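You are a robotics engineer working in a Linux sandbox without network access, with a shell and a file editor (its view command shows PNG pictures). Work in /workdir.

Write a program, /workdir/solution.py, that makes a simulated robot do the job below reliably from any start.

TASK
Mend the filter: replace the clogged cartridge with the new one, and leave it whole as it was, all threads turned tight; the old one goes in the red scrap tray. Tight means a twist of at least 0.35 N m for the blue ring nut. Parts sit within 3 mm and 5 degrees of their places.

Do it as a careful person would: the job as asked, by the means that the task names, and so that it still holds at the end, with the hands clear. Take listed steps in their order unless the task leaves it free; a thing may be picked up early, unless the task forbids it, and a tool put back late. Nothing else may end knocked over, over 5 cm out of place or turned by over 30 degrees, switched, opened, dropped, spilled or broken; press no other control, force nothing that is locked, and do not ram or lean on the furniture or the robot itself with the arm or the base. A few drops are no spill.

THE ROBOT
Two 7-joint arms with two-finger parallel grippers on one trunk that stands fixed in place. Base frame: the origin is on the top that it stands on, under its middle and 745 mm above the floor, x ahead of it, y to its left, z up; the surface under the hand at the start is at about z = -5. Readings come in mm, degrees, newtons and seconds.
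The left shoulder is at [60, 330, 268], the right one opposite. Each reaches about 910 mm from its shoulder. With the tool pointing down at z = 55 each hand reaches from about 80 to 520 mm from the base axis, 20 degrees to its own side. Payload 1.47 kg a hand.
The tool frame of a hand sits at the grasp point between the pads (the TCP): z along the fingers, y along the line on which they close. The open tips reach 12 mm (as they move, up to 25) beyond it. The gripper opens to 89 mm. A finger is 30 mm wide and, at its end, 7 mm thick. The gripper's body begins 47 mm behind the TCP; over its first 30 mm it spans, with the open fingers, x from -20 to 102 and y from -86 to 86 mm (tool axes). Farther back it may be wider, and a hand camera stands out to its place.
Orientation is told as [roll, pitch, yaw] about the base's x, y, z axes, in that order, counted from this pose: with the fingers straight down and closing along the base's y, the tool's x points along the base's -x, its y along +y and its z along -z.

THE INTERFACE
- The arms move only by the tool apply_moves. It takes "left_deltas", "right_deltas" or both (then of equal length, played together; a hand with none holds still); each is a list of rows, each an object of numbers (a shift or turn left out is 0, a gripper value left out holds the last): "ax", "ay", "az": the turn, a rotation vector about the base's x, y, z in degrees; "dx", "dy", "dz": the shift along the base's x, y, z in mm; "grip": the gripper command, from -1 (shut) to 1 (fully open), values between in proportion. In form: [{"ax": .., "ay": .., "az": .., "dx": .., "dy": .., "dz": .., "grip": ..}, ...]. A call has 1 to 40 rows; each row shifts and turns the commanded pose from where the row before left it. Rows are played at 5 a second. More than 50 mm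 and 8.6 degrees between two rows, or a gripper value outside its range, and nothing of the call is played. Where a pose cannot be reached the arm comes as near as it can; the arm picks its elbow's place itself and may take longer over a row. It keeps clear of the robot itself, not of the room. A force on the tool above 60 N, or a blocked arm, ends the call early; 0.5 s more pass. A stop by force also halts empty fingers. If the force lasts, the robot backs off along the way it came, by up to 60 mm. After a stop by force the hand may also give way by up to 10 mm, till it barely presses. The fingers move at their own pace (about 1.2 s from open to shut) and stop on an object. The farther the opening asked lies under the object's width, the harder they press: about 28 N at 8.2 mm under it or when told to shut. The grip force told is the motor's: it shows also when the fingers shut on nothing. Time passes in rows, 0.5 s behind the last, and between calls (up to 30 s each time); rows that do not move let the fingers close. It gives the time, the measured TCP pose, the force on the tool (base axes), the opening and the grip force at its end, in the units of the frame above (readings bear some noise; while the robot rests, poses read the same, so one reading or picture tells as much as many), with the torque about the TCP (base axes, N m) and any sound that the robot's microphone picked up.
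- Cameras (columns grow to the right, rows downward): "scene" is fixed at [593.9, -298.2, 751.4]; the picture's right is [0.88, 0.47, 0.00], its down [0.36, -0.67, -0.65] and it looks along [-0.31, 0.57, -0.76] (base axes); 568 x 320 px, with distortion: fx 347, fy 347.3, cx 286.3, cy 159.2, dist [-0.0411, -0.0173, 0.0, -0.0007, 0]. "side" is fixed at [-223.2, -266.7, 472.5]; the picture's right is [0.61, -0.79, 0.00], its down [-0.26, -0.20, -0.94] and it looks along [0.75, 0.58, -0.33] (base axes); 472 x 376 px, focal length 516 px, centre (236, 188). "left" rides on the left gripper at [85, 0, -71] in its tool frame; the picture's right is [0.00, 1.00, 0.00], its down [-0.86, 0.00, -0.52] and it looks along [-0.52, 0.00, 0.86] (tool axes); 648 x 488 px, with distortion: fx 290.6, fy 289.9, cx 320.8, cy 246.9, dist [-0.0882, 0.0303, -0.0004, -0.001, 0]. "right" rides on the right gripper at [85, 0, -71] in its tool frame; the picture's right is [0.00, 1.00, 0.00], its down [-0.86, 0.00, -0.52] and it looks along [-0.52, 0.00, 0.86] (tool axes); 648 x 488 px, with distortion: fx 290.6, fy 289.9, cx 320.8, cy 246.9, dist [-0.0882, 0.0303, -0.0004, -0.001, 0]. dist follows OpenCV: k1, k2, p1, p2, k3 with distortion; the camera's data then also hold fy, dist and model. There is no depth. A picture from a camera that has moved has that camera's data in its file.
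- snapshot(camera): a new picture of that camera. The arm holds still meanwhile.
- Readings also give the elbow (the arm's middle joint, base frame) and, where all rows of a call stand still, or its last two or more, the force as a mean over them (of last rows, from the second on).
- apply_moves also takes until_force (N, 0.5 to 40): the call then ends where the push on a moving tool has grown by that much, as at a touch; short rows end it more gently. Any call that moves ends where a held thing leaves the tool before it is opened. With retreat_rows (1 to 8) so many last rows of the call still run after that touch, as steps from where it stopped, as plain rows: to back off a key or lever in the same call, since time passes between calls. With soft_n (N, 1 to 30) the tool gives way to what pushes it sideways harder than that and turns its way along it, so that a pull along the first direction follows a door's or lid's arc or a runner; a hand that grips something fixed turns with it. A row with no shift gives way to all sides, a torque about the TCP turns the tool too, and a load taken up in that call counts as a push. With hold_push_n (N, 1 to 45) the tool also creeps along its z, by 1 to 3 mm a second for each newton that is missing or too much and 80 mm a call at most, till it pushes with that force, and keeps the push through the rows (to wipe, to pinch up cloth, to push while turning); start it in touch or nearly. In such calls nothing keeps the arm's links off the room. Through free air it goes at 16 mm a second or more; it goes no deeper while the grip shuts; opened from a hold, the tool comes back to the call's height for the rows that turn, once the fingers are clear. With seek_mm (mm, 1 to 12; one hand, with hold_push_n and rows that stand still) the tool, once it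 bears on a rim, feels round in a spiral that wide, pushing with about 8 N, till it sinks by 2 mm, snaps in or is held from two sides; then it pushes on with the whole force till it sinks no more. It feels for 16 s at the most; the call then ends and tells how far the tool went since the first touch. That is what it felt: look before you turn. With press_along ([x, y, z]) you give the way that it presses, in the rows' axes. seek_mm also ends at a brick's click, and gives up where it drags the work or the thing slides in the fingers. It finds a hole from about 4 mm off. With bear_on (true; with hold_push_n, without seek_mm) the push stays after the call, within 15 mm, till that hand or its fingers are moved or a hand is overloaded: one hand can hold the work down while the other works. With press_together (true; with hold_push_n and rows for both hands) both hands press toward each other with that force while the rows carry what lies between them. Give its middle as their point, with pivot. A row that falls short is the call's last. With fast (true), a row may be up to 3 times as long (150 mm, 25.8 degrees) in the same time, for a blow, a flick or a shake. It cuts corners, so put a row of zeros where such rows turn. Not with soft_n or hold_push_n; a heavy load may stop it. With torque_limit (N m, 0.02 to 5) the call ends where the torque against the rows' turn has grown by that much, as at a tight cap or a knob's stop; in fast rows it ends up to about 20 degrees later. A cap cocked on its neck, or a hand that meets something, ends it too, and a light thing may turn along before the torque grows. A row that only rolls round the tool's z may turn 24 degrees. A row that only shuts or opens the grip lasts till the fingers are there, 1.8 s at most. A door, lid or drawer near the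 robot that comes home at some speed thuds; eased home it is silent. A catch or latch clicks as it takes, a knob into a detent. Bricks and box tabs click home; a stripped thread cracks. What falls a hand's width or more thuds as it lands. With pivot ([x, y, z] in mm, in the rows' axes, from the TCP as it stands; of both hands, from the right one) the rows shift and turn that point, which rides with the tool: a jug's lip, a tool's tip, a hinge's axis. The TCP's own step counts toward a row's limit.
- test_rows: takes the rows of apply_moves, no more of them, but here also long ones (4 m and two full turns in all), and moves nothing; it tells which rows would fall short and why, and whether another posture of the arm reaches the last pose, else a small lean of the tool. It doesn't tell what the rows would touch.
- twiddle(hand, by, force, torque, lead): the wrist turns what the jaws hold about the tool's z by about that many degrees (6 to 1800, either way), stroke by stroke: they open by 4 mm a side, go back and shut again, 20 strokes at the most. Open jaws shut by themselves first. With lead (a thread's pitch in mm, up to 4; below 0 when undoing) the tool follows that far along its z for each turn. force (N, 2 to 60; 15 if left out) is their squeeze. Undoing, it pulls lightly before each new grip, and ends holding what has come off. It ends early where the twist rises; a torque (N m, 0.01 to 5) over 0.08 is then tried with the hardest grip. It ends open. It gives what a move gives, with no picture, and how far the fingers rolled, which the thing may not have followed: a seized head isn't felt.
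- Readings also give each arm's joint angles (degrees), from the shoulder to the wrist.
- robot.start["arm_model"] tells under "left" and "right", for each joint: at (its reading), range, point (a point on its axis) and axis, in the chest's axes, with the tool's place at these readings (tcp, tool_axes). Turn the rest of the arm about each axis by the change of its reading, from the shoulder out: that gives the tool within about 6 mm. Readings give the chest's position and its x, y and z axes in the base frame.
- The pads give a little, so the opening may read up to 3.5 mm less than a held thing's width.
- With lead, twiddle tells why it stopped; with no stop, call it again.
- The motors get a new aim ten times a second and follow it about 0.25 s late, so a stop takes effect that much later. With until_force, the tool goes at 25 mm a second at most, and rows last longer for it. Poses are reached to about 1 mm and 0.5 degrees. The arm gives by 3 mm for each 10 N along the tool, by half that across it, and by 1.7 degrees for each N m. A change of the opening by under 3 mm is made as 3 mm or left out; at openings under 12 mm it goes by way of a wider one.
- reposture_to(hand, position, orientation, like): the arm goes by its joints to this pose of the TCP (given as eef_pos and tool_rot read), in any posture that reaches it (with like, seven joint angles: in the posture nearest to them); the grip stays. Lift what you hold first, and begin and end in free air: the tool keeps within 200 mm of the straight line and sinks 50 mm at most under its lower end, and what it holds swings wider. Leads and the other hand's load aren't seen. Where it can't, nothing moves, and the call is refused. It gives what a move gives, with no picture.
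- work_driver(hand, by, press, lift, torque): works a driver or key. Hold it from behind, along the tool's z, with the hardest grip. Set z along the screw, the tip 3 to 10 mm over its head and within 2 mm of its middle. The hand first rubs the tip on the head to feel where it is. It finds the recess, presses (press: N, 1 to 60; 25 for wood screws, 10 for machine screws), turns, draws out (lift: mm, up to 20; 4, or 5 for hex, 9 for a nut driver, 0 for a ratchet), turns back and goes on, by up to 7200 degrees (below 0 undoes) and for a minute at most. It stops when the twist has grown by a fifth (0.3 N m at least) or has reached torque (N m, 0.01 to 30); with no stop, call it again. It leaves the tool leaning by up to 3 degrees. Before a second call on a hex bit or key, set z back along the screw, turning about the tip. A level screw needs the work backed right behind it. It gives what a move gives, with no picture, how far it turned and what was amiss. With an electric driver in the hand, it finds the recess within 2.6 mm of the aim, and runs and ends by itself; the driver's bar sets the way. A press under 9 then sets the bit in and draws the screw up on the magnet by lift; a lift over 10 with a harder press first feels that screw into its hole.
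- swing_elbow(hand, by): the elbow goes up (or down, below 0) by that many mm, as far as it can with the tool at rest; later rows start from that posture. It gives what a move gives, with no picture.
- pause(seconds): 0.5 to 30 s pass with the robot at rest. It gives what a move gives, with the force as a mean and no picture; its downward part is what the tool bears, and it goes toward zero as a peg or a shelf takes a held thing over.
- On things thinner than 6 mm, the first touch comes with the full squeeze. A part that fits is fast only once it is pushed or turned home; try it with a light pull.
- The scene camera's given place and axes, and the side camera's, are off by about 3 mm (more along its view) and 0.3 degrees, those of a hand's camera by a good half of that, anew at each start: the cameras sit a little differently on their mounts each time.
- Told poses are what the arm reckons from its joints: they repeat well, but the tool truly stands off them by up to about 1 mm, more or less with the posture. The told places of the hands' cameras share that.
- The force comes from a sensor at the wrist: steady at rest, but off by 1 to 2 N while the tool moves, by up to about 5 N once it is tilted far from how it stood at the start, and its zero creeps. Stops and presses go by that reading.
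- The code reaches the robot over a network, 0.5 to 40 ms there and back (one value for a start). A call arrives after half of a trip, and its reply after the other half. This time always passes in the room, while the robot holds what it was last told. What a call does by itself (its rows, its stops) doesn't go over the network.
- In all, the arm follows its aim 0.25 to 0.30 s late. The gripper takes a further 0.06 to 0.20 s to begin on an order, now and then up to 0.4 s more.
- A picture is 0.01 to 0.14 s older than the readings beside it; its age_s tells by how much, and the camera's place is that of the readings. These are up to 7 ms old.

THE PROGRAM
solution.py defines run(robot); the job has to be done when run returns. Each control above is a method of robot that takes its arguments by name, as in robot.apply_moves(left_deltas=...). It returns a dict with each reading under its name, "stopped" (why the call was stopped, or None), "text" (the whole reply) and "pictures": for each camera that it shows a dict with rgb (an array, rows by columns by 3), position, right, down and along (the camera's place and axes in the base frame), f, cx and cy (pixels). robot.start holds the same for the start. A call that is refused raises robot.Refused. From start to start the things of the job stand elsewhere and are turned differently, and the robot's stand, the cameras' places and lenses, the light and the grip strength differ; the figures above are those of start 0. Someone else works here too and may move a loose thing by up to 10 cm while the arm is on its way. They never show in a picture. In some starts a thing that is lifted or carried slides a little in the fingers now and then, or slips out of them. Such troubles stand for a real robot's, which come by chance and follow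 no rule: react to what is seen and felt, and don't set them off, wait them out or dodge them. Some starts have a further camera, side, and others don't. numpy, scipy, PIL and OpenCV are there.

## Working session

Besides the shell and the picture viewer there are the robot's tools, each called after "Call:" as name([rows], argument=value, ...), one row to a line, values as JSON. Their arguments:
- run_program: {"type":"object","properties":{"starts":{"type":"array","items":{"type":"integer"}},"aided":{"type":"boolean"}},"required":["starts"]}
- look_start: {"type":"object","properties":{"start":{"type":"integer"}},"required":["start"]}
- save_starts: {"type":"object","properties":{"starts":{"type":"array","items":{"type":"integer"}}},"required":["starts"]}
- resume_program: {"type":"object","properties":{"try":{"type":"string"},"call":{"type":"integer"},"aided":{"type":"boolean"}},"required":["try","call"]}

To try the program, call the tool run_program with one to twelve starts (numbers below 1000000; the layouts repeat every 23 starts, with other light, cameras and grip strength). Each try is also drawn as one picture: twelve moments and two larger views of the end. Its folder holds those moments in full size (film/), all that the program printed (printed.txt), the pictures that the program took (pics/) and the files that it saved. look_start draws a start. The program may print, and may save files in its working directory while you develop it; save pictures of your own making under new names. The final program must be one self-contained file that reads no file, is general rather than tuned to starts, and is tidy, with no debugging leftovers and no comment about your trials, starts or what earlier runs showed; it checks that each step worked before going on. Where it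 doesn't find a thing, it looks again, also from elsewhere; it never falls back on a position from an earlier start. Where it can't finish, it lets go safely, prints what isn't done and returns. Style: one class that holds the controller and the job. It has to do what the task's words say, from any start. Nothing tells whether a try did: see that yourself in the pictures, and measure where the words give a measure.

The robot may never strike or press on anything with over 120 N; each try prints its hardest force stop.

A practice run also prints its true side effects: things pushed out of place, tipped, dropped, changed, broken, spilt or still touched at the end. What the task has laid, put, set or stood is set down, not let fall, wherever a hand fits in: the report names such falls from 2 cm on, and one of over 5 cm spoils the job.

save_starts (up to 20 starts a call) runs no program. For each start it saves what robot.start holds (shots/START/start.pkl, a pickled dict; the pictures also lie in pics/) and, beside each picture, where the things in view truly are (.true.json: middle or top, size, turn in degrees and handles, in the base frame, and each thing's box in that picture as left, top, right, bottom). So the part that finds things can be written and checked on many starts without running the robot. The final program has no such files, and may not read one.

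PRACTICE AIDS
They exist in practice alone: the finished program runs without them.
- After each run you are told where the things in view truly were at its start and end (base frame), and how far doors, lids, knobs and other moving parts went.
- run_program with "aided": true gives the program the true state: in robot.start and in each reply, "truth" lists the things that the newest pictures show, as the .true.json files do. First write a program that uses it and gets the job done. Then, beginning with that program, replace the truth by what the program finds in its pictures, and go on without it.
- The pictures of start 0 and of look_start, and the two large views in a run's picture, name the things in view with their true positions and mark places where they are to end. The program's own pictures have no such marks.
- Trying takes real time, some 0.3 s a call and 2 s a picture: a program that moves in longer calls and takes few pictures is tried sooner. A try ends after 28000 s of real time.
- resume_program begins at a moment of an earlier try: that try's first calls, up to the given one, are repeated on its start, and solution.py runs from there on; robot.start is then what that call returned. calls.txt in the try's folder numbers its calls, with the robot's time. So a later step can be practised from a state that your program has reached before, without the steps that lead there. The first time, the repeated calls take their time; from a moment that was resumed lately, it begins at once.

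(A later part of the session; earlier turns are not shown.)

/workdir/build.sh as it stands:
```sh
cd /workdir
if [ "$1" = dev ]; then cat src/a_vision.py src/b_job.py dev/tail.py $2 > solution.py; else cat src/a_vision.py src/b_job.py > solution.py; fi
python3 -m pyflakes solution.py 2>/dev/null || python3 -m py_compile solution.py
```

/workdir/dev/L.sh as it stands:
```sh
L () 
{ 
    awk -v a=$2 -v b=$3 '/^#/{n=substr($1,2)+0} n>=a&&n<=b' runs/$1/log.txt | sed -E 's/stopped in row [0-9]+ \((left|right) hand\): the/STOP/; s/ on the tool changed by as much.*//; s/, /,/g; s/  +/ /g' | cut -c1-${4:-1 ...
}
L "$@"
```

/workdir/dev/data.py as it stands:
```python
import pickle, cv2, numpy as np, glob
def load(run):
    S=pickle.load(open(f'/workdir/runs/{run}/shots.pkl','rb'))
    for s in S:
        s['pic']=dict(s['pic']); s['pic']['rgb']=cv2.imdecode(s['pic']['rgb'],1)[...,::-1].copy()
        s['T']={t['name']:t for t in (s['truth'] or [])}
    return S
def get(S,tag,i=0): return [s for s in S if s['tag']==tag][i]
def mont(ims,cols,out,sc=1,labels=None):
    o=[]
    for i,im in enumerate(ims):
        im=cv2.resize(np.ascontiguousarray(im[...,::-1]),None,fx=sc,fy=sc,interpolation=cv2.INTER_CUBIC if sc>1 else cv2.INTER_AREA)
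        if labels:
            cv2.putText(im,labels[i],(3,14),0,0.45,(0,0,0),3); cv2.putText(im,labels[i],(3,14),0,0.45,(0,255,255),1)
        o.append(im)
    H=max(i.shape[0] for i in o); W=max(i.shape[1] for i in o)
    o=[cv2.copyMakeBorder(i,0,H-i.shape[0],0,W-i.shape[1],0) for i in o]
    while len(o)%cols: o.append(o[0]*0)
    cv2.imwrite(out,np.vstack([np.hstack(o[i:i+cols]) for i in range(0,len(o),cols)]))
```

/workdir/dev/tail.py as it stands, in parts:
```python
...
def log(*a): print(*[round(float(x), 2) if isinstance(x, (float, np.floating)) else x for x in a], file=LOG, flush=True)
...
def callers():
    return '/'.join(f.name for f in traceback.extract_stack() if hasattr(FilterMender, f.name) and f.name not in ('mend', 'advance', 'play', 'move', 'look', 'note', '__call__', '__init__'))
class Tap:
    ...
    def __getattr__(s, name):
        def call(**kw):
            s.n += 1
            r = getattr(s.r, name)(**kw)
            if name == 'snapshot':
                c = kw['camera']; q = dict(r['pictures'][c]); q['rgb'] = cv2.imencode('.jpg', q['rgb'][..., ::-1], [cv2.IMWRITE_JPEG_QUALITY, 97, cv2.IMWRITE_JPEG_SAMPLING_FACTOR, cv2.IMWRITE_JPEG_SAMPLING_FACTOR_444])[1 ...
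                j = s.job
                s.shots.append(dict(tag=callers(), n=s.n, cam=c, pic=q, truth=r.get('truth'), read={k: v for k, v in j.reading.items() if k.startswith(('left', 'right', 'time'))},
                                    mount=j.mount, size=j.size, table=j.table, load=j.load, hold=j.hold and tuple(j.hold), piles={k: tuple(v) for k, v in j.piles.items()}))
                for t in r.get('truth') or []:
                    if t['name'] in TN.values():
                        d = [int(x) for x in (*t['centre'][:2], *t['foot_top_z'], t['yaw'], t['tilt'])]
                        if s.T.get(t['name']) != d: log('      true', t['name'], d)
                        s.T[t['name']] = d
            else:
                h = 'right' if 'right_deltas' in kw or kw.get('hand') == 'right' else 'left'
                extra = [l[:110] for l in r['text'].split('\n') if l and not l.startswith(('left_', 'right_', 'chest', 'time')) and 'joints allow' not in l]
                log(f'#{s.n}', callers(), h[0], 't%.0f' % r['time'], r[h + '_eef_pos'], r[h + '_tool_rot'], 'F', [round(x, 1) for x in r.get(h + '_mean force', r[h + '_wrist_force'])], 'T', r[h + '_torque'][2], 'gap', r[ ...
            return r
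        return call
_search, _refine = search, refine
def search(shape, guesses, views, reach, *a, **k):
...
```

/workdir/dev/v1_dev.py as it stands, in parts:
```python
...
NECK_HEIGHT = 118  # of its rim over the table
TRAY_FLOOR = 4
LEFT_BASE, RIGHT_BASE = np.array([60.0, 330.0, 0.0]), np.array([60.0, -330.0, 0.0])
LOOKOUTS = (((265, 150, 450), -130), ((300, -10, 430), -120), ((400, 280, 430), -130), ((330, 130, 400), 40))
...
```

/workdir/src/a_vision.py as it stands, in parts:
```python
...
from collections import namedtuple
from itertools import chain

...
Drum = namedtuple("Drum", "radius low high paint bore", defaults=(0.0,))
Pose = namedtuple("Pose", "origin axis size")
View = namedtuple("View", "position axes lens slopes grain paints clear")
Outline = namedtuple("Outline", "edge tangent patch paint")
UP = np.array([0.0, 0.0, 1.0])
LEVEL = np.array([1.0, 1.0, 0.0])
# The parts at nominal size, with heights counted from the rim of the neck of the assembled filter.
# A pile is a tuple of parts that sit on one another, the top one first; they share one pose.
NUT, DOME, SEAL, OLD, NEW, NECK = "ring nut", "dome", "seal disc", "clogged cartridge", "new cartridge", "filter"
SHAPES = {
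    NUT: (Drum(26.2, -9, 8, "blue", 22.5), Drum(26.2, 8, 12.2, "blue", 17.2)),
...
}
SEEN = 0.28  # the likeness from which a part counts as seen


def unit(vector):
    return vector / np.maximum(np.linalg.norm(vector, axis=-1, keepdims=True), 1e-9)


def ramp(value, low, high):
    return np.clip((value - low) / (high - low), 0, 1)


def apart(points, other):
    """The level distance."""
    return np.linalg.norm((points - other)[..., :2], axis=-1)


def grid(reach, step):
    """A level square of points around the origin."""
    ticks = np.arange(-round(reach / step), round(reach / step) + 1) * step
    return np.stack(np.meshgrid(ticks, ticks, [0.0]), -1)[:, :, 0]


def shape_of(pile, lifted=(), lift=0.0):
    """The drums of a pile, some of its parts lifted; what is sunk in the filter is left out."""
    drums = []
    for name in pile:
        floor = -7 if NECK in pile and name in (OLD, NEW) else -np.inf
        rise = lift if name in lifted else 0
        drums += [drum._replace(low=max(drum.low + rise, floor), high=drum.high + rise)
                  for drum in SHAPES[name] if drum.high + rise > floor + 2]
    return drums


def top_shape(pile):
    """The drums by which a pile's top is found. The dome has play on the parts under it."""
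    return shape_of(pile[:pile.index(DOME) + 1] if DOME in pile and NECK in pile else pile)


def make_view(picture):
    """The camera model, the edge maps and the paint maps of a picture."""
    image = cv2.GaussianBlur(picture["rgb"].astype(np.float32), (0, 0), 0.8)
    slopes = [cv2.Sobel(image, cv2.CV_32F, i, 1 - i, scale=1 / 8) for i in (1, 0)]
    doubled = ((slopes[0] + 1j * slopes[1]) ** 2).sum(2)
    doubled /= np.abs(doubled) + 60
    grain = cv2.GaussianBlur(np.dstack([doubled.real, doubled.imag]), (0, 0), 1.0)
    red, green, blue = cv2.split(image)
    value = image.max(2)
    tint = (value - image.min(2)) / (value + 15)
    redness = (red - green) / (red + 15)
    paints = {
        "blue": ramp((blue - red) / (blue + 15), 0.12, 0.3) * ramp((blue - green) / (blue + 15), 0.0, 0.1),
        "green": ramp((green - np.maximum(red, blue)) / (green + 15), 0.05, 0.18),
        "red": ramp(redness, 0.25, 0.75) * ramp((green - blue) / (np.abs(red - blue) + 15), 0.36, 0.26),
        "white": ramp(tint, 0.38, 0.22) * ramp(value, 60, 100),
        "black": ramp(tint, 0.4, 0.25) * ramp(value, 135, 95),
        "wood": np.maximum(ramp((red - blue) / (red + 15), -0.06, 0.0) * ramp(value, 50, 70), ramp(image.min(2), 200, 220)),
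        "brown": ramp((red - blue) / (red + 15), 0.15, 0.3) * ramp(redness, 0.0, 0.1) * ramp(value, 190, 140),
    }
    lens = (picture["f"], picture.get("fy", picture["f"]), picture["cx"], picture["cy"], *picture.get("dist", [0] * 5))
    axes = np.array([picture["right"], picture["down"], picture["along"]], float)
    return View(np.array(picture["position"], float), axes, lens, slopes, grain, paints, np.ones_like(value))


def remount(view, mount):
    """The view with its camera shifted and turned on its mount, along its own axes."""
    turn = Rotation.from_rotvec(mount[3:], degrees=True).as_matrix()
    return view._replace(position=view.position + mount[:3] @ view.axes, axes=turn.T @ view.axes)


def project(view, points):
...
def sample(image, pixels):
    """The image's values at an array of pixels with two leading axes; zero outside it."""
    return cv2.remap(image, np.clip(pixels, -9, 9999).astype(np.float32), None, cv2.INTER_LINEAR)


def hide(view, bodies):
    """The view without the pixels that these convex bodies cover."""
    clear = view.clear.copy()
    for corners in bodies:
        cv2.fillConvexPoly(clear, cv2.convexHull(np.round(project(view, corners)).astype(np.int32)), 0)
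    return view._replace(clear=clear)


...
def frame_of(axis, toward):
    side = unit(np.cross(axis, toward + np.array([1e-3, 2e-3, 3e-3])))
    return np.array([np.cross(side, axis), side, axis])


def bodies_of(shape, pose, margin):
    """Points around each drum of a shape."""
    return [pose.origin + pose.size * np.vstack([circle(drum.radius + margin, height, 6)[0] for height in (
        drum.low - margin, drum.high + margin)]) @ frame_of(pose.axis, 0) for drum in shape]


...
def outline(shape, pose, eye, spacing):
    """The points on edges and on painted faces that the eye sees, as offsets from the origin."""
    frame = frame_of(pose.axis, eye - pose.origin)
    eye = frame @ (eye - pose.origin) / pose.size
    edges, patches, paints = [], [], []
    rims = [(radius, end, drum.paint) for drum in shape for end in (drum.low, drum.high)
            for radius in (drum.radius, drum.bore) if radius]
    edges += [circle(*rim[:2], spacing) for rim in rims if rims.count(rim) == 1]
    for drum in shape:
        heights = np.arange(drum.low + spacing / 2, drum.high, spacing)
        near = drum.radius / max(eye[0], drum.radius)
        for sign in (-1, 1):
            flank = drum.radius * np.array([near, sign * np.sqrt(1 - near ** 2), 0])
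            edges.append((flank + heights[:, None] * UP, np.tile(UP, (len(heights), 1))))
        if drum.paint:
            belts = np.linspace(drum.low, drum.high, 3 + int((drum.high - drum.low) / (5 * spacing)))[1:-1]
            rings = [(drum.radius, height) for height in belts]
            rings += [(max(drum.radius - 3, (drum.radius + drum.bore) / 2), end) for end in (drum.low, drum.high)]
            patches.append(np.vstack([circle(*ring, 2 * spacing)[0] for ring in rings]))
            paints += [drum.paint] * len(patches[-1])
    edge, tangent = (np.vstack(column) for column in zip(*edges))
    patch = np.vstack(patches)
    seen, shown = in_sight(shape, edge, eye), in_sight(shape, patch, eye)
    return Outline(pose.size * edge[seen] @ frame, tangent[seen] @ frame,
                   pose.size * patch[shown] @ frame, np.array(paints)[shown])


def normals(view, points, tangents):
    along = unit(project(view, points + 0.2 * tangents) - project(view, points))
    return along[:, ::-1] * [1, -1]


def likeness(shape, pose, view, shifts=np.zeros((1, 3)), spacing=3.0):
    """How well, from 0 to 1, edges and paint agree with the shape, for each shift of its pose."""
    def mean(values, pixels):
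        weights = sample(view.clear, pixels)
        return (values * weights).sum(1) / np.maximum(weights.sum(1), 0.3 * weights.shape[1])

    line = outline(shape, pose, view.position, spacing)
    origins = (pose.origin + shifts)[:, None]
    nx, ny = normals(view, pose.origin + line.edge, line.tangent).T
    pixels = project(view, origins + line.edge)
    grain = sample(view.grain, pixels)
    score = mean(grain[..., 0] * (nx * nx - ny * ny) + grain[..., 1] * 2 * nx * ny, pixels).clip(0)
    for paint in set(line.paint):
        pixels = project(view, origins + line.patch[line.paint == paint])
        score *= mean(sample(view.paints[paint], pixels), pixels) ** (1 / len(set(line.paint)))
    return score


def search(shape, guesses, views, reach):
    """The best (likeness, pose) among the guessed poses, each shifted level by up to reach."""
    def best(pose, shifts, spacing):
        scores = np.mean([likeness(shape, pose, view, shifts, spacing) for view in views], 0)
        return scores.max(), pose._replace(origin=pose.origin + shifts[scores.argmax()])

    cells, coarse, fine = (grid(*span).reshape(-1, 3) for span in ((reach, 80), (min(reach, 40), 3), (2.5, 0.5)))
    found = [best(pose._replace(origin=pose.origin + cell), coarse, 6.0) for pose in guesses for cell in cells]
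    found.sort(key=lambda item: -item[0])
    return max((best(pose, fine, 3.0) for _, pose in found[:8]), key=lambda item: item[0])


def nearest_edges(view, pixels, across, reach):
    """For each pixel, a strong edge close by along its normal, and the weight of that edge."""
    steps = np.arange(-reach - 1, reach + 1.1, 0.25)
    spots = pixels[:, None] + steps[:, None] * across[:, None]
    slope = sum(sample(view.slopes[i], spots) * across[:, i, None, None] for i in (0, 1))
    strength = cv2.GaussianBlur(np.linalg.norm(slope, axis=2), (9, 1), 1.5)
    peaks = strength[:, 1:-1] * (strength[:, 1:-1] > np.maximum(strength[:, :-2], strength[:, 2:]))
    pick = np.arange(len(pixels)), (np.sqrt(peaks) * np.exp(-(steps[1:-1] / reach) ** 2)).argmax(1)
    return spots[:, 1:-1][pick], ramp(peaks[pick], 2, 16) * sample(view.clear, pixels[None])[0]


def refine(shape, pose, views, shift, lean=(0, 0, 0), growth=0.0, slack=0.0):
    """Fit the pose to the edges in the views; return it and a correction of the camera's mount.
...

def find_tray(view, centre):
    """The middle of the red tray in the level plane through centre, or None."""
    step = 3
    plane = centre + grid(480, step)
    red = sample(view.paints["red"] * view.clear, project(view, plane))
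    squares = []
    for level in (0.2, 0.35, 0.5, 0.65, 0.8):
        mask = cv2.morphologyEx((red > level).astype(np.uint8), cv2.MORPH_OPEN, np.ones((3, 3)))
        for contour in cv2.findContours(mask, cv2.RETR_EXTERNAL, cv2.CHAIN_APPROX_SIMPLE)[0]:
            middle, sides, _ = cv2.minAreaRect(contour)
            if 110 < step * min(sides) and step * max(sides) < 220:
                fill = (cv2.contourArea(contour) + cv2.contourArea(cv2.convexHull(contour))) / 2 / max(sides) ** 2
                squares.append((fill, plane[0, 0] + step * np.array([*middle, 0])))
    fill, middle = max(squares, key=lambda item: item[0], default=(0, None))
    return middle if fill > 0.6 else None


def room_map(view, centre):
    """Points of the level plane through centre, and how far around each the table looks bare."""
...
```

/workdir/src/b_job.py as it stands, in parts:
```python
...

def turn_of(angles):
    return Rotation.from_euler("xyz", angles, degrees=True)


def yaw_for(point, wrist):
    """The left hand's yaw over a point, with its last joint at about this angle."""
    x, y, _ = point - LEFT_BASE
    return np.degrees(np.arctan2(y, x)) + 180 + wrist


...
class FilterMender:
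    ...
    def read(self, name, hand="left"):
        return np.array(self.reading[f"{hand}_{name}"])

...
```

```bash
cd /workdir && mkdir -p old && cp src/*.py old/ && python3 - <<'E'
import re
p='src/a_vision.py'; s=open(p).read()
s=s.replace('''Pose = namedtuple("Pose", "origin axis size")
''','''Part = namedtuple("Part", "tips width waist girth side mouth inside")
Pose = namedtuple("Pose", "origin axis size")
''')
s=s.replace('''# A pile is a tuple of parts that sit on one another, the top one first; they share one pose.''','''# A pile is a tuple of parts that sit on one another, the top one first.''')
s=s.replace('''SEEN = 0.28  # the likeness from which a part counts as seen
''','''# tips, width: where the fingertips go when they come from above, and how wide the part is there.
# waist, girth: the same for a grip from the side. side: how far it leans when it lies on its side.
# mouth, inside: its height over its seat where it meets the part below, and where it has gone in.
PARTS = {
    NUT: Part(tips=-5.5, width=52.5, waist=1.5, girth=52.5, side=90, mouth=45, inside=11),
    DOME: Part(tips=12, width=32, waist=5.7, girth=43, side=101, mouth=22, inside=11),
    SEAL: Part(tips=6.5, width=23.2, waist=2, girth=43, side=126, mouth=26, inside=23),
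    OLD: Part(tips=3, width=14, waist=-38, girth=34.5, side=90, mouth=84, inside=81),
    NEW: Part(tips=3, width=14, waist=-38, girth=34.5, side=90, mouth=84, inside=81),
}
SEEN, SURE = 0.28, 0.4  # the likeness from which a part counts as seen, and as seen beyond doubt
''')
a=s.index('def top_shape'); b=s.index('def make_view')
s=s[:a]+'''def top_shape(pile):
    """The drums by which a pile's top part is found."""
    return shape_of(pile[:1] if NECK in pile and pile[0] not in (OLD, NEW) else pile)


def shifted(pose, shift):
    return pose._replace(origin=pose.origin + shift)


def waist_of(pile, pose):
    return pose.origin + PARTS[pile[-1]].waist * pose.size * pose.axis


def resting(pile, point, axis, size):
    """The pose of a pile that rests on the level of a point, with its waist over it."""
    sag = max(drum.radius * np.hypot(*axis[:2]) - end * axis[2] for drum in shape_of(pile) for end in (drum.low, drum.high))
    return Pose(point + size * (sag * UP - PARTS[pile[-1]].waist * axis * LEVEL), axis, size)


def resting_axes(pile):
    """The ways that a pile's axis may point once it has fallen on a level surface."""
    slender = pile[-1] in (OLD, NEW)
    lying = [turn_of([0, PARTS[pile[-1]].side, yaw]).apply(UP) for yaw in range(0, 360, 15 if slender else 30)]
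    return lying + ([UP] if slender else [UP, -UP])


'''+s[b:]
s=s.replace('''def grid(reach, step):''','''def turn_of(angles):
    return Rotation.from_euler("xyz", angles, degrees=True)


def best_first(found):
    return sorted(found, key=lambda item: -item[0])


def grid(reach, step):''')
s=s.replace('''    edges, patches, paints = [], [], []
''','''    edges, patches, paints = [], [np.zeros((0, 3))], []
''')
a=s.index('def search'); b=s.index('def nearest_edges')
s=s[:a]+'''def search(shape, guesses, views, reach, keep=8):
    """The best (likeness, pose) among the guessed poses, each shifted level by up to reach."""
    def best(pose, shifts, spacing):
        scores = np.mean([likeness(shape, pose, view, shifts, spacing) for view in views], 0)
        return scores.max(), shifted(pose, shifts[scores.argmax()])

    cells, coarse, fine = (grid(*span).reshape(-1, 3) for span in ((reach, 80), (min(reach, 40), 3), (2.5, 0.5)))
    found = best_first(best(shifted(pose, cell), coarse, 6.0) for pose in guesses for cell in cells)
    return best_first(best(pose, fine, 3.0) for _, pose in found[:keep])[0]


'''+s[b:]
a=s.index('def find_tray')
s=s[:a]+'''def measure(shape, pose, views, rises, reach):
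    """The (likeness, pose) of a shape that stands about as guessed, but higher or lower or to one side."""
    _, pose = search(shape, [shifted(pose, rise * UP) for rise in rises], views, reach)
    pose, _ = refine(shape, pose, views, (5, 5, 5), (0, 0, 0) if pose.axis[2] == 1 else (5, 5, 5))
    return min(likeness(shape, pose, view)[0] for view in views), pose


def make_out(pile, guesses, views):
    """The (likeness, pose) of a fallen pile near one of the guesses; it may lie aslant on something."""
    def swung(pose, turn):
        axis = unit(pose.axis + np.radians(turn) @ frame_of(pose.axis, 0))
        return Pose(waist_of(pile, pose) - PARTS[pile[-1]].waist * pose.size * axis, axis, pose.size)

    def climb(pose):
        for step in (14, 14, 8, 4):
            tries = [shifted(swung(pose, turn), rise * step * UP) for turn in grid(step, step).reshape(-1, 3) for rise in (-0.4, 0, 0.4)]
            _, pose = search(shape, tries, views, 6, keep=4)
        return measure(shape, pose._replace(axis=UP) if pose.axis[2] > 0.993 else pose, views, [0], 3)

    shape = shape_of(pile)
    starts = best_first(search(shape, [guess], views, 40) for guess in guesses)
    return best_first(climb(pose) for _, pose in starts[:6])[0]


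'''+s[a:]
open(p,'w').write(s)
E
cat > dev/t5.py <<'E'
import sys,time
sys.path.insert(0,'dev')
from data import *
exec(open('src/a_vision.py').read())
np.set_printoptions(precision=2,suppress=True)
for r,pile,name in (('015_start24',(NEW,),'new cartridge'),('015_start31',(OLD,),'clogged cartridge'),('015_start33',(OLD,),'clogged cartridge')):
    S=[s for s in load(r) if 'lookouts' in s['tag'] and s['n']>100][:2]
    for s in S:
        v=remount(make_view(s['pic']),s['mount']); t=time.time()
        cells=[c for c in (np.array([340,130,s['table']+2])+grid(400,80)).reshape(-1,3) if apart(c,np.array([60,330,0]))<720 and c[0]>0]
        f=best_first(search(shape_of(pile),[resting(pile,c,a,s['size']) for a in resting_axes(pile)],[v],40,keep=2) for c in cells)
        print(r,s['n'],s['T'].get(name,{}).get('centre'),len(cells),'%.1fs'%(time.time()-t),[(round(float(a),2),waist_of(pile,p).round()[:2]) for a,p in f[:5]])
E
nproc; python3 dev/t5.py
```

```text
2
015_start24 166 [216.0, 122.0, 32.0] 99 11.9s [(0.48, array([210., 120.])), (0.18, array([130.,  95.])), (0.17, array([248., 177.])), (0.17, array([130.,  92.])), (0.13, array([436.,  10.]))]
015_start24 168 [216.0, 122.0, 32.0] 99 11.9s [(0.57, array([209., 123.])), (0.23, array([128., 101.])), (0.15, array([132.,  92.])), (0.14, array([283.,  98.])), (0.12, array([312., 137.]))]
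015_start31 129 [482.0, -80.0, 15.0] 99 9.8s [(0.33, array([193., 148.])), (0.3, array([328., 470.])), (0.3, array([418., 438.])), (0.22, array([298., 419.])), (0.2, array([283., 394.]))]
015_start31 137 [482.0, -80.0, 15.0] 99 9.9s [(0.31, array([418., 438.])), (0.29, array([328., 469.])), (0.28, array([194., 148.])), (0.2, array([298., 419.])), (0.19, array([288., 402.]))]
015_start33 146 [545.0, -68.0, 15.0] 99 10.1s [(0.2, array([554., -82.])), (0.14, array([538., -86.])), (0.12, array([537., -69.])), (0.12, array([404., 414.])), (0.11, array([538., -69.]))]
015_start33 148 [545.0, -68.0, 15.0] 99 10.3s [(0.25, array([536., -68.])), (0.25, array([536., -68.])), (0.23, array([406., 420.])), (0.23, array([538., -68.])), (0.23, array([538., -68.]))]
```

```bash
cd /workdir && cat > dev/t6.py <<'E'
import sys,time
sys.path.insert(0,'dev')
from data import *
exec(open('src/a_vision.py').read())
ims=[];lab=[]
for r,name in (('015_start31','clogged cartridge'),('015_start33','clogged cartridge')):
    S=[s for s in load(r) if s['n']>122 and name in s['T'] and s['T'][name]['tilt']>50]
    for s in S[:6]:
        v=remount(make_view(s['pic']),s['mount']); u=project(v,np.array(s['T'][name]['centre'],float)).astype(int)
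        im=cv2.copyMakeBorder(s['pic']['rgb'],60,60,60,60,0); br=cv2.copyMakeBorder((v.paints['brown']*255).astype(np.uint8),60,60,60,60,0)
        u=np.clip(u,0,[647,487])
        ims.append(np.vstack([im[u[1]:u[1]+120,u[0]:u[0]+120],np.dstack([br[u[1]:u[1]+120,u[0]:u[0]+120]]*3)]));lab.append(r[-2:]+' '+str(s['n']))
        print(r,s['n'],u,s['pic']['rgb'][u[1]-2:u[1]+3,u[0]-2:u[0]+3].mean((0,1)).round())
mont(ims,7,'v.png',2,lab)
E
python3 dev/t6.py 2>/dev/null
```

```text
015_start31 124 [182  31] [228. 176. 121.]
015_start31 127 [421 206] [248. 199. 134.]
015_start31 129 [188 227] [225. 176. 118.]
015_start31 132 [647  57] [245. 246. 247.]
015_start31 135 [  2 269] [251. 203. 134.]
015_start31 137 [187 227] [232. 181. 123.]
015_start33 127 [157 323] [151. 116.  79.]
015_start33 129 [150 334] [153. 117.  80.]
015_start33 131 [133 337] [155. 119.  82.]
015_start33 133 [ 0 64] [nan nan nan]
015_start33 134 [ 0 64] [nan nan nan]
015_start33 141 [151  54] [134. 102.  72.]
```

View /workdir/v.png

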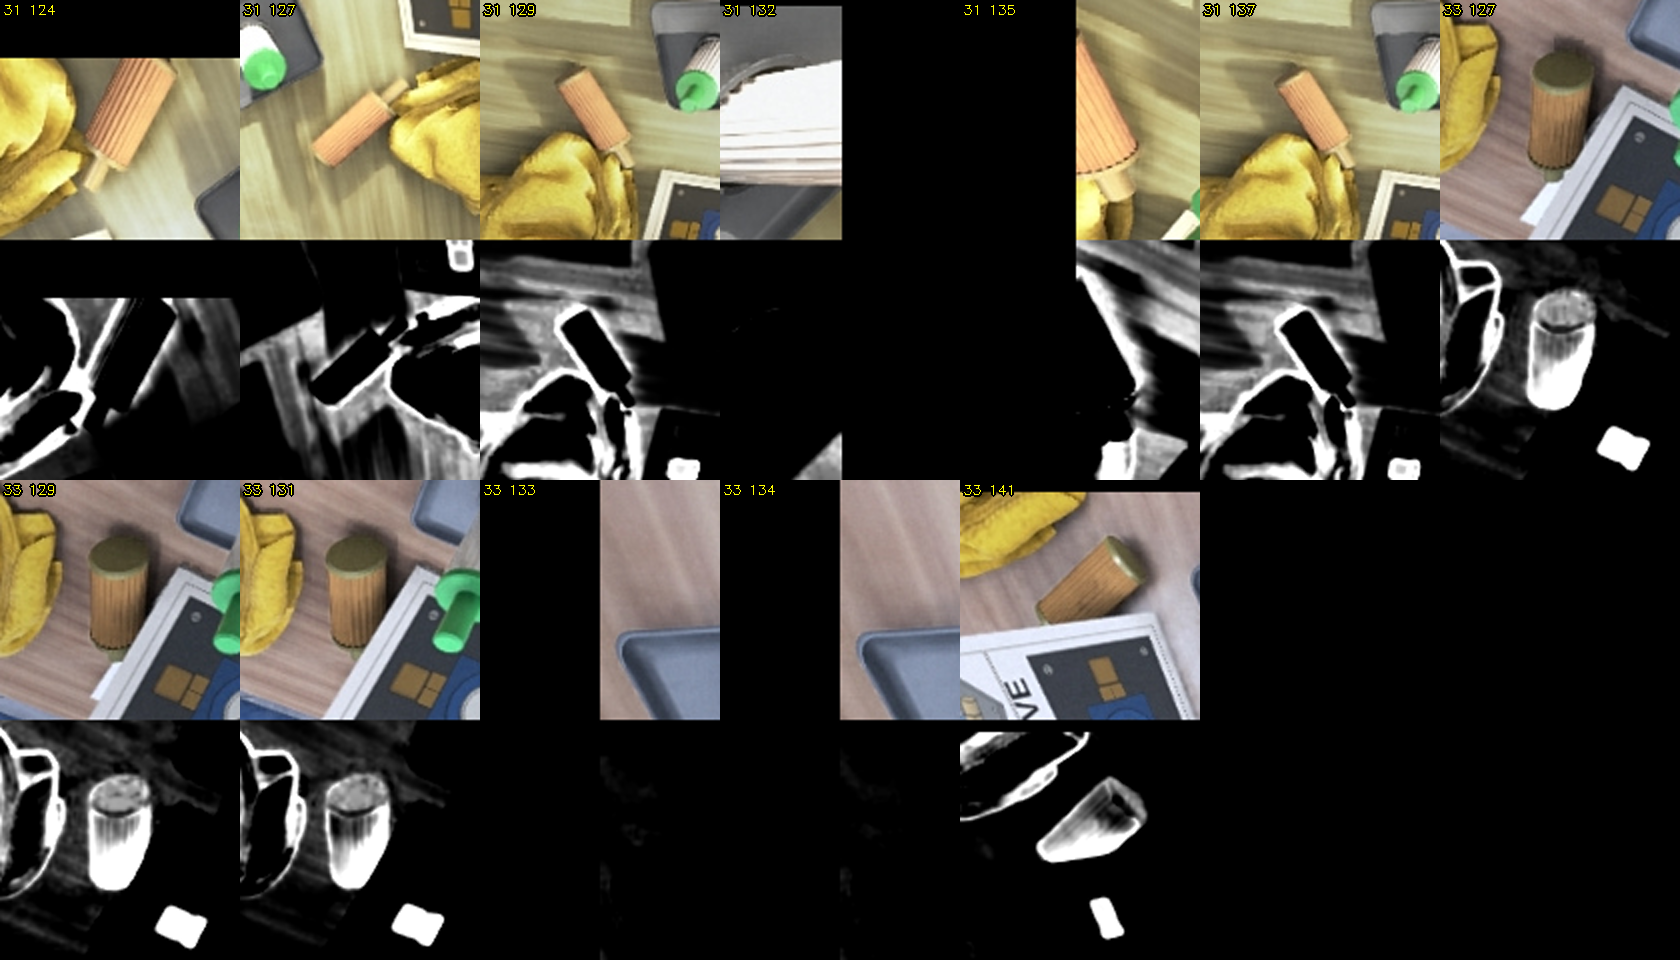

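```bash
cd /workdir && cat > dev/t7.py <<'E'
import sys,time,os
sys.path.insert(0,'dev')
from data import *
exec(open('src/a_vision.py').read())
np.set_printoptions(precision=2,suppress=True)
def st(c):
    r,g,b=c.T; return np.percentile((r-b)/(r+15),[15,50,85]),np.percentile((g-b)/(np.abs(r-b)+1),[15,50,85]),int(np.median(r))
for r in sorted(os.listdir('runs')):
    if r[:3] not in('013','015'): continue
    S=load(r); out=[]
    for s in S:
        if 'scrap/locate' in s['tag'] and OLD in s['T']:
            v=remount(make_view(s['pic']),s['mount']); t=s['T'][OLD]; p=Pose(np.array(t['centre'])+29*s['size']*UP,UP,s['size'])
            l=outline(shape_of((OLD,)),p,v.position,2); out.append(sample(s['pic']['rgb'].astype(np.float32),project(v,p.origin+l.patch)[None])[0])
    s=S[0]; v=make_view(s['pic']); tb=sample(s['pic']['rgb'].astype(np.float32),project(v,np.array([200,230,-5])+grid(40,4))).reshape(-1,3)
    print(r[4:],*(st(np.vstack(out)) if out else ''),'| table',*st(tb))
E
python3 dev/t7.py
```

```text
start13 [0.49 0.52 0.57] [0.26 0.39 0.45] 113 | table [0.31 0.33 0.36] [0.32 0.35 0.39] 231
start15 [0.48 0.51 0.56] [0.24 0.44 0.49] 103 | table [-0.01  0.27  0.29] [0.32 0.8  0.84] 130
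start21 [0.51 0.55 0.62] [0.32 0.49 0.57] 85 | table [0.26 0.28 0.29] [0.56 0.59 0.6 ] 133
start23 [0.57 0.59 0.61] [0.24 0.38 0.45] 117 | table [0.4  0.41 0.42] [0.45 0.47 0.48] 196
start24 [0.43 0.51 0.54] [-0.    0.4   0.49] 112 | table [0.15 0.16 0.17] [0.41 0.44 0.48] 184
start25 [0.54 0.57 0.59] [0.13 0.37 0.46] 134 | table [0.36 0.38 0.4 ] [0.55 0.58 0.61] 232
start26 [0.46 0.48 0.53] [0.05 0.32 0.37] 118 | table [0.26 0.28 0.29] [0.61 0.63 0.65] 205
start27 [0.47 0.52 0.56] [0.04 0.25 0.32] 145 | table [0.4  0.42 0.44] [0.54 0.55 0.57] 205
start28 [0.41 0.46 0.62] [0.3  0.43 0.51] 90 | table [0.24 0.26 0.27] [0.62 0.65 0.67] 188
start29 [0.56 0.6  0.68] [0.25 0.31 0.36] 106 | table [0.44 0.47 0.49] [0.51 0.52 0.54] 146
start30 [0.51 0.53 0.59] [0.22 0.35 0.39] 112 | table [0.36 0.37 0.38] [0.5  0.51 0.52] 202
start31 | table [0.18 0.22 0.25] [0.94 0.99 1.05] 196
start32 [0.54 0.57 0.65] [0.25 0.33 0.37] 94 | table [0.4  0.42 0.44] [0.71 0.74 0.77] 166
start33 | table [0.15 0.16 0.18] [0.21 0.25 0.3 ] 165
```

```bash
cd /workdir && python3 - <<'E'
p='src/a_vision.py'; s=open(p).read()
a=s.index('def likeness'); b=s.index('def search')
s=s[:a]+'''def likeness(shape, pose, view, shifts=np.zeros((1, 3)), spacing=3.0):
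    """How well, from 0 to 1, edges and paint agree with the shape, for each shift of its pose.

    Edges count only as far as they agree in all directions, so that a straight border scores little.
    """
    def weighted(values, pixels):
        weights = sample(view.clear, pixels)
        return values * weights / np.maximum(weights.sum(1, keepdims=True), 0.3 * weights.shape[1])

    line = outline(shape, pose, view.position, spacing)
    origins = (pose.origin + shifts)[:, None]
    nx, ny = normals(view, pose.origin + line.edge, line.tangent).T
    doubled = np.stack([nx * nx - ny * ny, 2 * nx * ny], 1)
    pixels = project(view, origins + line.edge)
    support = weighted(np.einsum("spk,pk->sp", sample(view.grain, pixels), doubled), pixels)
    balanced = support.sum(1).clip(0) ** 2 - ((support @ doubled) ** 2).sum(1)
    score = np.sqrt(balanced.clip(0) / (1 - (doubled.mean(0) ** 2).sum()))
    for paint in set(line.paint):
        pixels = project(view, origins + line.patch[line.paint == paint])
        score *= weighted(sample(view.paints[paint], pixels), pixels).sum(1) ** (1 / len(set(line.paint)))
    return score


'''+s[b:]
s=s.replace('''    redness = (red - green) / (red + 15)
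''','''    warmth = (red - blue) / (red + 15)
    hue = (green - blue) / (np.abs(red - blue) + 15)
''')
s=s.replace('''ramp(redness, 0.25, 0.75) * ramp((green - blue) / (np.abs(red - blue) + 15), 0.36, 0.26)''','''ramp((red - green) / (red + 15), 0.25, 0.75) * ramp(hue, 0.36, 0.26)''')
s=s.replace('''ramp((red - blue) / (red + 15), -0.06, 0.0)''','ramp(warmth, -0.06, 0.0)')
s=s.replace('''ramp((red - blue) / (red + 15), 0.15, 0.3) * ramp(redness, 0.0, 0.1) * ramp(value, 190, 140)''','ramp(warmth, 0.2, 0.42) * ramp(hue, 0.0, 0.25) * ramp(hue, 0.8, 0.62)')
open(p,'w').write(s)
E
cat > dev/t5.py <<'E'
import sys,time,os
sys.path.insert(0,'dev')
from data import *
exec(open('src/a_vision.py').read())
np.set_printoptions(precision=2,suppress=True)
TN = {NUT: 'blue ring nut', DOME: 'white filter dome', SEAL: 'black seal disc', OLD: OLD, NEW: NEW}
def scan(s,pile):
    v=remount(make_view(s['pic']),s['mount'])
    cells=[c for c in (np.array([340,130,s['table']+2])+grid(400,80)).reshape(-1,3) if apart(c,np.array([60,330,0]))<720 and c[0]>0]
    f=best_first(search(shape_of(pile),[resting(pile,c,a,s['size']) for a in resting_axes(pile)],[v],40,keep=2) for c in cells)
    t=s['T'].get(TN[pile[0]]); c=np.array(t['centre']) if t else np.zeros(3)
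    o=[];seen=[]
    for a,p in f:
        w=waist_of(pile,p)
        if any(apart(w,q)<30 for q in seen): continue
        seen.append(w); o.append('%.2f'%a+('*' if apart(w,c)<25 else str(w[:2].astype(int))))
    return pile[0][:5]+' '+' '.join(o[:3])
for r in ('015_start31','015_start33'):
    for s in [s for s in load(r) if 'lookouts' in s['tag'] and s['n']>100][:2]: print(r,s['n'],scan(s,(OLD,)))
for r in ('015_start24','015_start25','015_start31','015_start33'):
    s=[s for s in load(r) if 'lookouts' in s['tag'] and s['n']>100][0]; print(r,*[scan(s,(n,)) for n in (NUT,DOME,SEAL)],sep=' | ')
for r in ('013_start23','015_start25','015_start27','015_start29','015_start30'):
    print(r,scan(load(r)[0],(OLD,)))
E
time python3 dev/t5.py
```

```text
015_start31 129 clogg 0.29* 0.23[623 -65] 0.22[192 148]
015_start31 137 clogg 0.30* 0.25[622 -65] 0.19[193 148]
015_start33 146 clogg 0.14* 0.13[ 510 -174] 0.10[407 418]
015_start33 148 clogg 0.22* 0.13[406 419] 0.12[ 530 -190]
015_start24 | ring  0.79* 0.58[386 226] 0.30[331   0] | dome 0.69* 0.42[273 202] 0.37[ 442 -262] | seal  0.57* 0.30[539 -42] 0.29[596 504]
015_start25 | ring  0.61* 0.39[437 -59] 0.31[433 100] | dome 0.69* 0.45[288  43] 0.40[626   2] | seal  0.37[692 186] 0.32[287  46] 0.31[696  63]
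015_start31 | ring  0.67* 0.56[491 212] 0.40[609  53] | dome 0.62* 0.37[198 152] 0.37[699 335] | seal  0.55* 0.32[288 155] 0.31[434 146]
015_start33 | ring  0.82* 0.56[511 154] 0.48[575  26] | dome 0.65* 0.43[200  50] 0.40[695 302] | seal  0.58* 0.31[605 -39] 0.30[621  77]
013_start23 clogg 0.23[702 323] 0.22[350 -75] 0.21[ 90 241]
015_start25 clogg 0.31[ 140 -262] 0.28[ 157 -214] 0.27[ 126 -215]
015_start27 clogg 0.22[ 252 -144] 0.19[ 368 -154] 0.19[ 457 -225]
015_start29 clogg 0.26[620 -40] 0.22[462 316] 0.20[ 543 -151]
015_start30 clogg 0.24[ 142 -256] 0.22[ 114 -110] 0.21[ 131 -220]
real	2m44.454s
user	2m44.340s
sys	0m0.172s
```

```bash
cd /workdir && python3 - <<'E'
p='src/a_vision.py'; s=open(p).read()
a=s.index('def top_shape'); b=s.index('def shifted')
s=s[:a]+'''def top_shape(pile):
    """The drums by which a pile is found; of the parts on the filter, only the top one counts."""
    return shape_of((pile[0], NECK))[:-1] if NECK in pile[1:] else shape_of(pile)


'''+s[b:]
s=s.replace('''SHAPES = {''','''CARTRIDGES = (OLD, NEW)
ASSEMBLY = (NEW, SEAL, DOME, NUT)
SHAPES = {''',1)
s=s.replace('name in (OLD, NEW)','name in CARTRIDGES').replace('pile[-1] in (OLD, NEW)','pile[-1] in CARTRIDGES')
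s=s.replace('from itertools import chain','from contextlib import suppress\nfrom itertools import chain, islice')
open(p,'w').write(s)
E
cat > src/b_job.py <<'E'


NECK_HEIGHT = 118  # of its rim over the table
TRAY_FLOOR = 4
LEFT_BASE, RIGHT_BASE = np.array([60.0, 330.0, 0.0]), np.array([60.0, -330.0, 0.0])
LOOKOUTS = (((265, 150, 450), -130), ((370, -70, 400), -120), ((400, 330, 400), -130), ((330, 130, 400), 40))
HANDOVER, HANDOVER_WRIST = np.array([340.0, 130.0, 390.0]), 105
# Places of the right hand when it points level, each with the bearing of its fingers.
STATIONS = {"in": ((340, 130, 350), 70), "near": ((299, 17, 350), 70), "aside": ((415, -100, 350), 48)}
WRISTS = (-90, -60, -120, -30, -150, 0, 30, 60, 90, 120, 150)  # angles of the last joint, the handiest first
PROBES = ((0, 0), (1.2, 0), (-1.2, 0), (0, 1.2), (0, -1.2), (2.4, 0), (-2.4, 0), (0, 2.4), (0, -2.4), (0, 0))
OPEN = 89
PAD = 8  # from the fingertips back to the place on the pads that grips
STIFFNESS = 1.7  # of the left arm, in newtons per mm downward
# Points on the left hand in its own frame, which is the base's when it points down: z is up, the camera at -x.
HAND = np.array([(x, y, z) for xs, half, heights in (((-17, 17), 50, (10,)), ((-38, 20), 80, (47,)),
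                                                     ((-102, -70), 45, (47, 100)), ((-40, 40), 70, (77, 130, 180)),
                                                     ((-110, 0, 110), 100, (250,)))
                 for x in xs for y in np.linspace(-half, half, 5) for z in heights])


def tip_length(gap):
    """How far the fingertips reach beyond the grasp point at this opening."""
    return np.sqrt(55 ** 2 - (gap / 2 - 9) ** 2) - 30


def wrapped(angle):
    return (angle + 180) % 360 - 180


def bearing_of(vector):
    return np.degrees(np.arctan2(vector[1], vector[0]))


def lean_of(axis):
    """How far an axis leans from upright toward x."""
    return np.degrees(np.arctan2(axis[0], axis[2])) if axis[2] > -0.99 else 180.0


def yaw_for(point, wrist):
    """The left hand's yaw over a point, with its last joint at about this angle."""
    return bearing_of(point - LEFT_BASE) + 180 + wrist


def row(shift=(0, 0, 0), turn=(0, 0, 0)):
    return dict(zip(("dx", "dy", "dz", "ax", "ay", "az"), map(float, (*shift, *turn))))


def rows_between(start, goal, step, turn):
    """Rows from one pose of the left hand to another, on a way that keeps off the arm's base."""
    change = goal - start
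    count = int(np.ceil(max(np.linalg.norm(change[:3]) / step, np.linalg.norm(change[3:]) / turn, 1)))
    path = np.linspace(start, goal, count + 1)
    radii = apart(path[:, :3], LEFT_BASE)
    path[:, :3] += unit((path[:, :3] - LEFT_BASE) * LEVEL) * (min(radii[0], radii[-1], 260) - radii).clip(0)[:, None]
    return [row(b[:3] - a[:3], (turn_of(b[3:]) * turn_of(a[3:]).inv()).as_rotvec(degrees=True)) for a, b in zip(path, path[1:])]


def grip_order(gap):
    return float(np.clip(2 * gap / OPEN - 1, -1, 1))


def room_from(posts, points):
    """How far the points stay from upright posts, each given as (x, y, z of its top, radius)."""
    posts = np.array(posts, float)[:, None]
    return np.maximum(apart(posts[..., :3], points) - posts[..., 3], points[..., 2] - posts[..., 2]).min()


class FilterMender:
    """Drives the arms and does the job. A step that did not work raises RuntimeError."""

    def __init__(self, robot):
        self.robot = robot
        self.reading = robot.start
        self.aim = np.array([*self.reading["left_eef_pos"], *self.reading["left_tool_rot"]])  # as commanded
        self.mount = np.zeros(6)  # the left camera's error on its mount
        self.size = 1.0
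        self.table = -5.0
        self.tray = None
        self.spares = None
        self.rear = None  # the way from the filter to the leaflet behind it
        self.fixtures = [(0, 0, 900, 60), (*LEFT_BASE[:2], 300, 80), (*RIGHT_BASE[:2], 300, 80)]
        self.overview = None
        self.places = {}  # the pose of each part that is neither astray nor in the left hand
        self.astray = {}  # the piles that have fallen, and where each was last
        self.load = ()  # the pile in the left hand,
        self.hold = None  # its pose in the hand,
        self.square = True  # and whether it was gripped upright, from straight above
        self.misses = []  # poses of the hand in which a grip failed
        self.helper = "rest"  # where the right hand is: at rest or at one of its stations
        self.scrapped = False
        self.tight = False
        self.done = False

    # ---- The arms

    def read(self, name, hand="left"):
        return np.array(self.reading[f"{hand}_{name}"])

    def force(self):
        return np.array(self.reading.get("left_mean force", self.reading["left_wrist_force"]))

    def wrist(self):
        return self.read("joint angles")[6]

    def play(self, rows, hand="left", **limits):
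        """Play the rows, and tell whether they ran to their end."""
        for first in range(0, len(rows), 40):
            self.reading = self.robot.apply_moves(**{f"{hand}_deltas": rows[first:first + 40]}, **limits)
            if self.reading["stopped"]:
                return False
        return True

    def grip(self, gap, hand="left"):
        self.play([{"grip": grip_order(gap)}, {}], hand)
        return self.read("finger_gap", hand)

    def measured(self):
        """The left hand's pose, with its yaw unwrapped by the wrist's angle."""
        pose = np.concatenate([self.read("eef_pos"), self.read("tool_rot")])
        pose[5] += 360 * np.round((yaw_for(pose[:3], self.wrist()) - pose[5]) / 360)
        return pose

    def move(self, position=None, angles=None, step=30.0, turn=8.0, gap=None, settle=True, **limits):
        """Move the left hand; return False where one of the limits stopped it."""
        start = self.aim
        goal = np.concatenate([start[:3] if position is None else position, start[3:] if angles is None else angles])
        rows = rows_between(start, goal, step, turn)
        if gap is not None:
            rows[0]["grip"] = grip_order(gap)
        through = self.play(rows + [{}, {}] * settle, **limits)
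        if through:
            self.aim = goal
        elif "row's line" in self.reading["text"]:
            change = goal - start
            self.aim = start + change * ((self.read("eef_pos") - start[:3]) @ change[:3]) / (change[:3] @ change[:3])
        else:
            self.aim = self.measured()
        self.check_load()
        if not through and not limits:
            raise RuntimeError(f"the left arm was {self.reading['stopped']}")
        if through and np.linalg.norm(self.read("eef_pos") - goal[:3]) > 15 + np.linalg.norm(self.force()):
            self.aim = self.measured()
            raise RuntimeError("the left arm fell short")
        return through

    def lift(self, height, **options):
        return self.move(self.aim[:3] + height * UP, **options)

    def roll(self, angle, turn=23.0, **options):
        return self.move(angles=self.aim[3:] + angle * UP, turn=turn, **options)

    def ease(self, position, angles=None, **options):
        """Move the left hand slowly, where it should touch nothing."""
        if not self.move(position, angles, step=8, until_force=8, **options):
            raise RuntimeError("something is in the way of the left hand")

    def bear_down(self, push, twist=0.0):
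        """Press on what is gripped with this force. The arm springs outward as it gives, so its aim is drawn in."""
        force = self.force()
        give = (UP + 0.3 * unit((self.aim[:3] - LEFT_BASE) * LEVEL)) * (push - force[2]) / STIFFNESS
        self.move(self.aim[:3] - 0.9 * give + 0.3 * force * LEVEL, self.aim[3:] + twist * UP, step=5, turn=2)

    def reposture(self, hand, position, angles, like):
        self.reading = self.robot.reposture_to(hand=hand, position=list(map(float, position)), like=list(map(float, like)),
                                               orientation=wrapped(np.array(angles, float)).tolist())
        if self.reading["stopped"]:
            raise RuntimeError(f"the {hand} arm was {self.reading['stopped']}")

    def safe_height(self):
        """The height at which the left hand and its load pass over the filter."""
        hanging = 20
        if self.load:
            hanging = np.linalg.norm(np.vstack(bodies_of(shape_of(self.load), self.hold, 0)), axis=1).max()
        return self.table + (NECK_HEIGHT + 36) * self.size + 15 + hanging

    def travel(self, point, yaw, height=0.0, gap=None):
        """Rise clear of the work, and go over a point with the fingers down."""
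        if self.aim[2] < self.safe_height() - 3:
            self.lift(self.safe_height() - self.aim[2], step=20, settle=False)
        if abs(self.aim[4]) > 5:
            self.move(angles=self.aim[3:] * UP, settle=False)
        self.move(point * LEVEL + max(height, self.safe_height()) * UP, [0, 0, yaw], gap=gap)

    def within_reach(self, pose):
        """Whether the left hand can go over a pose, tilt, and come down to it."""
        over = np.array([*pose[:2], max(pose[2], self.safe_height()), *pose[3:]])
        way = [self.aim, over * [1, 1, 1, 0, 0, 1], over, pose]
        rows = [each for a, b in zip(way, way[1:]) for each in rows_between(a, b, 60, 18)]
        return "fall short" not in self.robot.test_rows(left_deltas=rows)["text"]

    def steer(self, point, yaw, lever=0.0):
        """Bring the load upright to a point; return the level error at lever along its axis."""
        axis = self.hold.axis
        angles = [np.degrees(np.arctan2(axis[1], axis[2])), -np.degrees(np.arcsin(axis[0])), yaw]
        self.move(point - turn_of(angles).apply(self.hold.origin), angles, step=12)
        now = self.held_pose()
        return (now.origin + lever * now.axis - point) * LEVEL

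    def held_pose(self):
        turn = turn_of(self.read("tool_rot"))
        return Pose(self.read("eef_pos") + turn.apply(self.hold.origin), turn.apply(self.hold.axis), self.size)

    # ---- What is where

    def pile_with(self, name):
        origin = self.places[name].origin
        return tuple(other for other in SHAPES if other in self.places and apart(self.places[other].origin, origin) < 8
                     and abs(self.places[other].origin[2] - origin[2]) < 120)

    def on_table(self):
        """The poses of the parts that the right hand does not hold either."""
        return {name: pose for name, pose in self.places.items() if pose.origin[2] < HANDOVER[2] - 80}

    def rise_of(self, pose):
        """How far a part stands over its seat on the filter."""
        return pose.origin[2] - self.places[NECK].origin[2]

    def sits(self, name, within=3.5):
        """Whether a part is upright on the filter, and no more than this over its seat."""
        return name in self.pile_with(NECK) and self.places[name].axis[2] == 1 and self.rise_of(self.places[name]) < within

    def ready_for(self, name):
        """Whether the filter holds just the parts that go on before this one."""
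        before = ASSEMBLY[:ASSEMBLY.index(name)]
        return all(map(self.sits, before)) and set(self.pile_with(NECK)) <= {NECK, *before, name}

    def lose(self, pile, point):
        for name in pile:
            self.places.pop(name, None)
        self.astray[pile] = point
        self.scrapped &= OLD not in pile

    def lade(self, pile):
        for name in pile:
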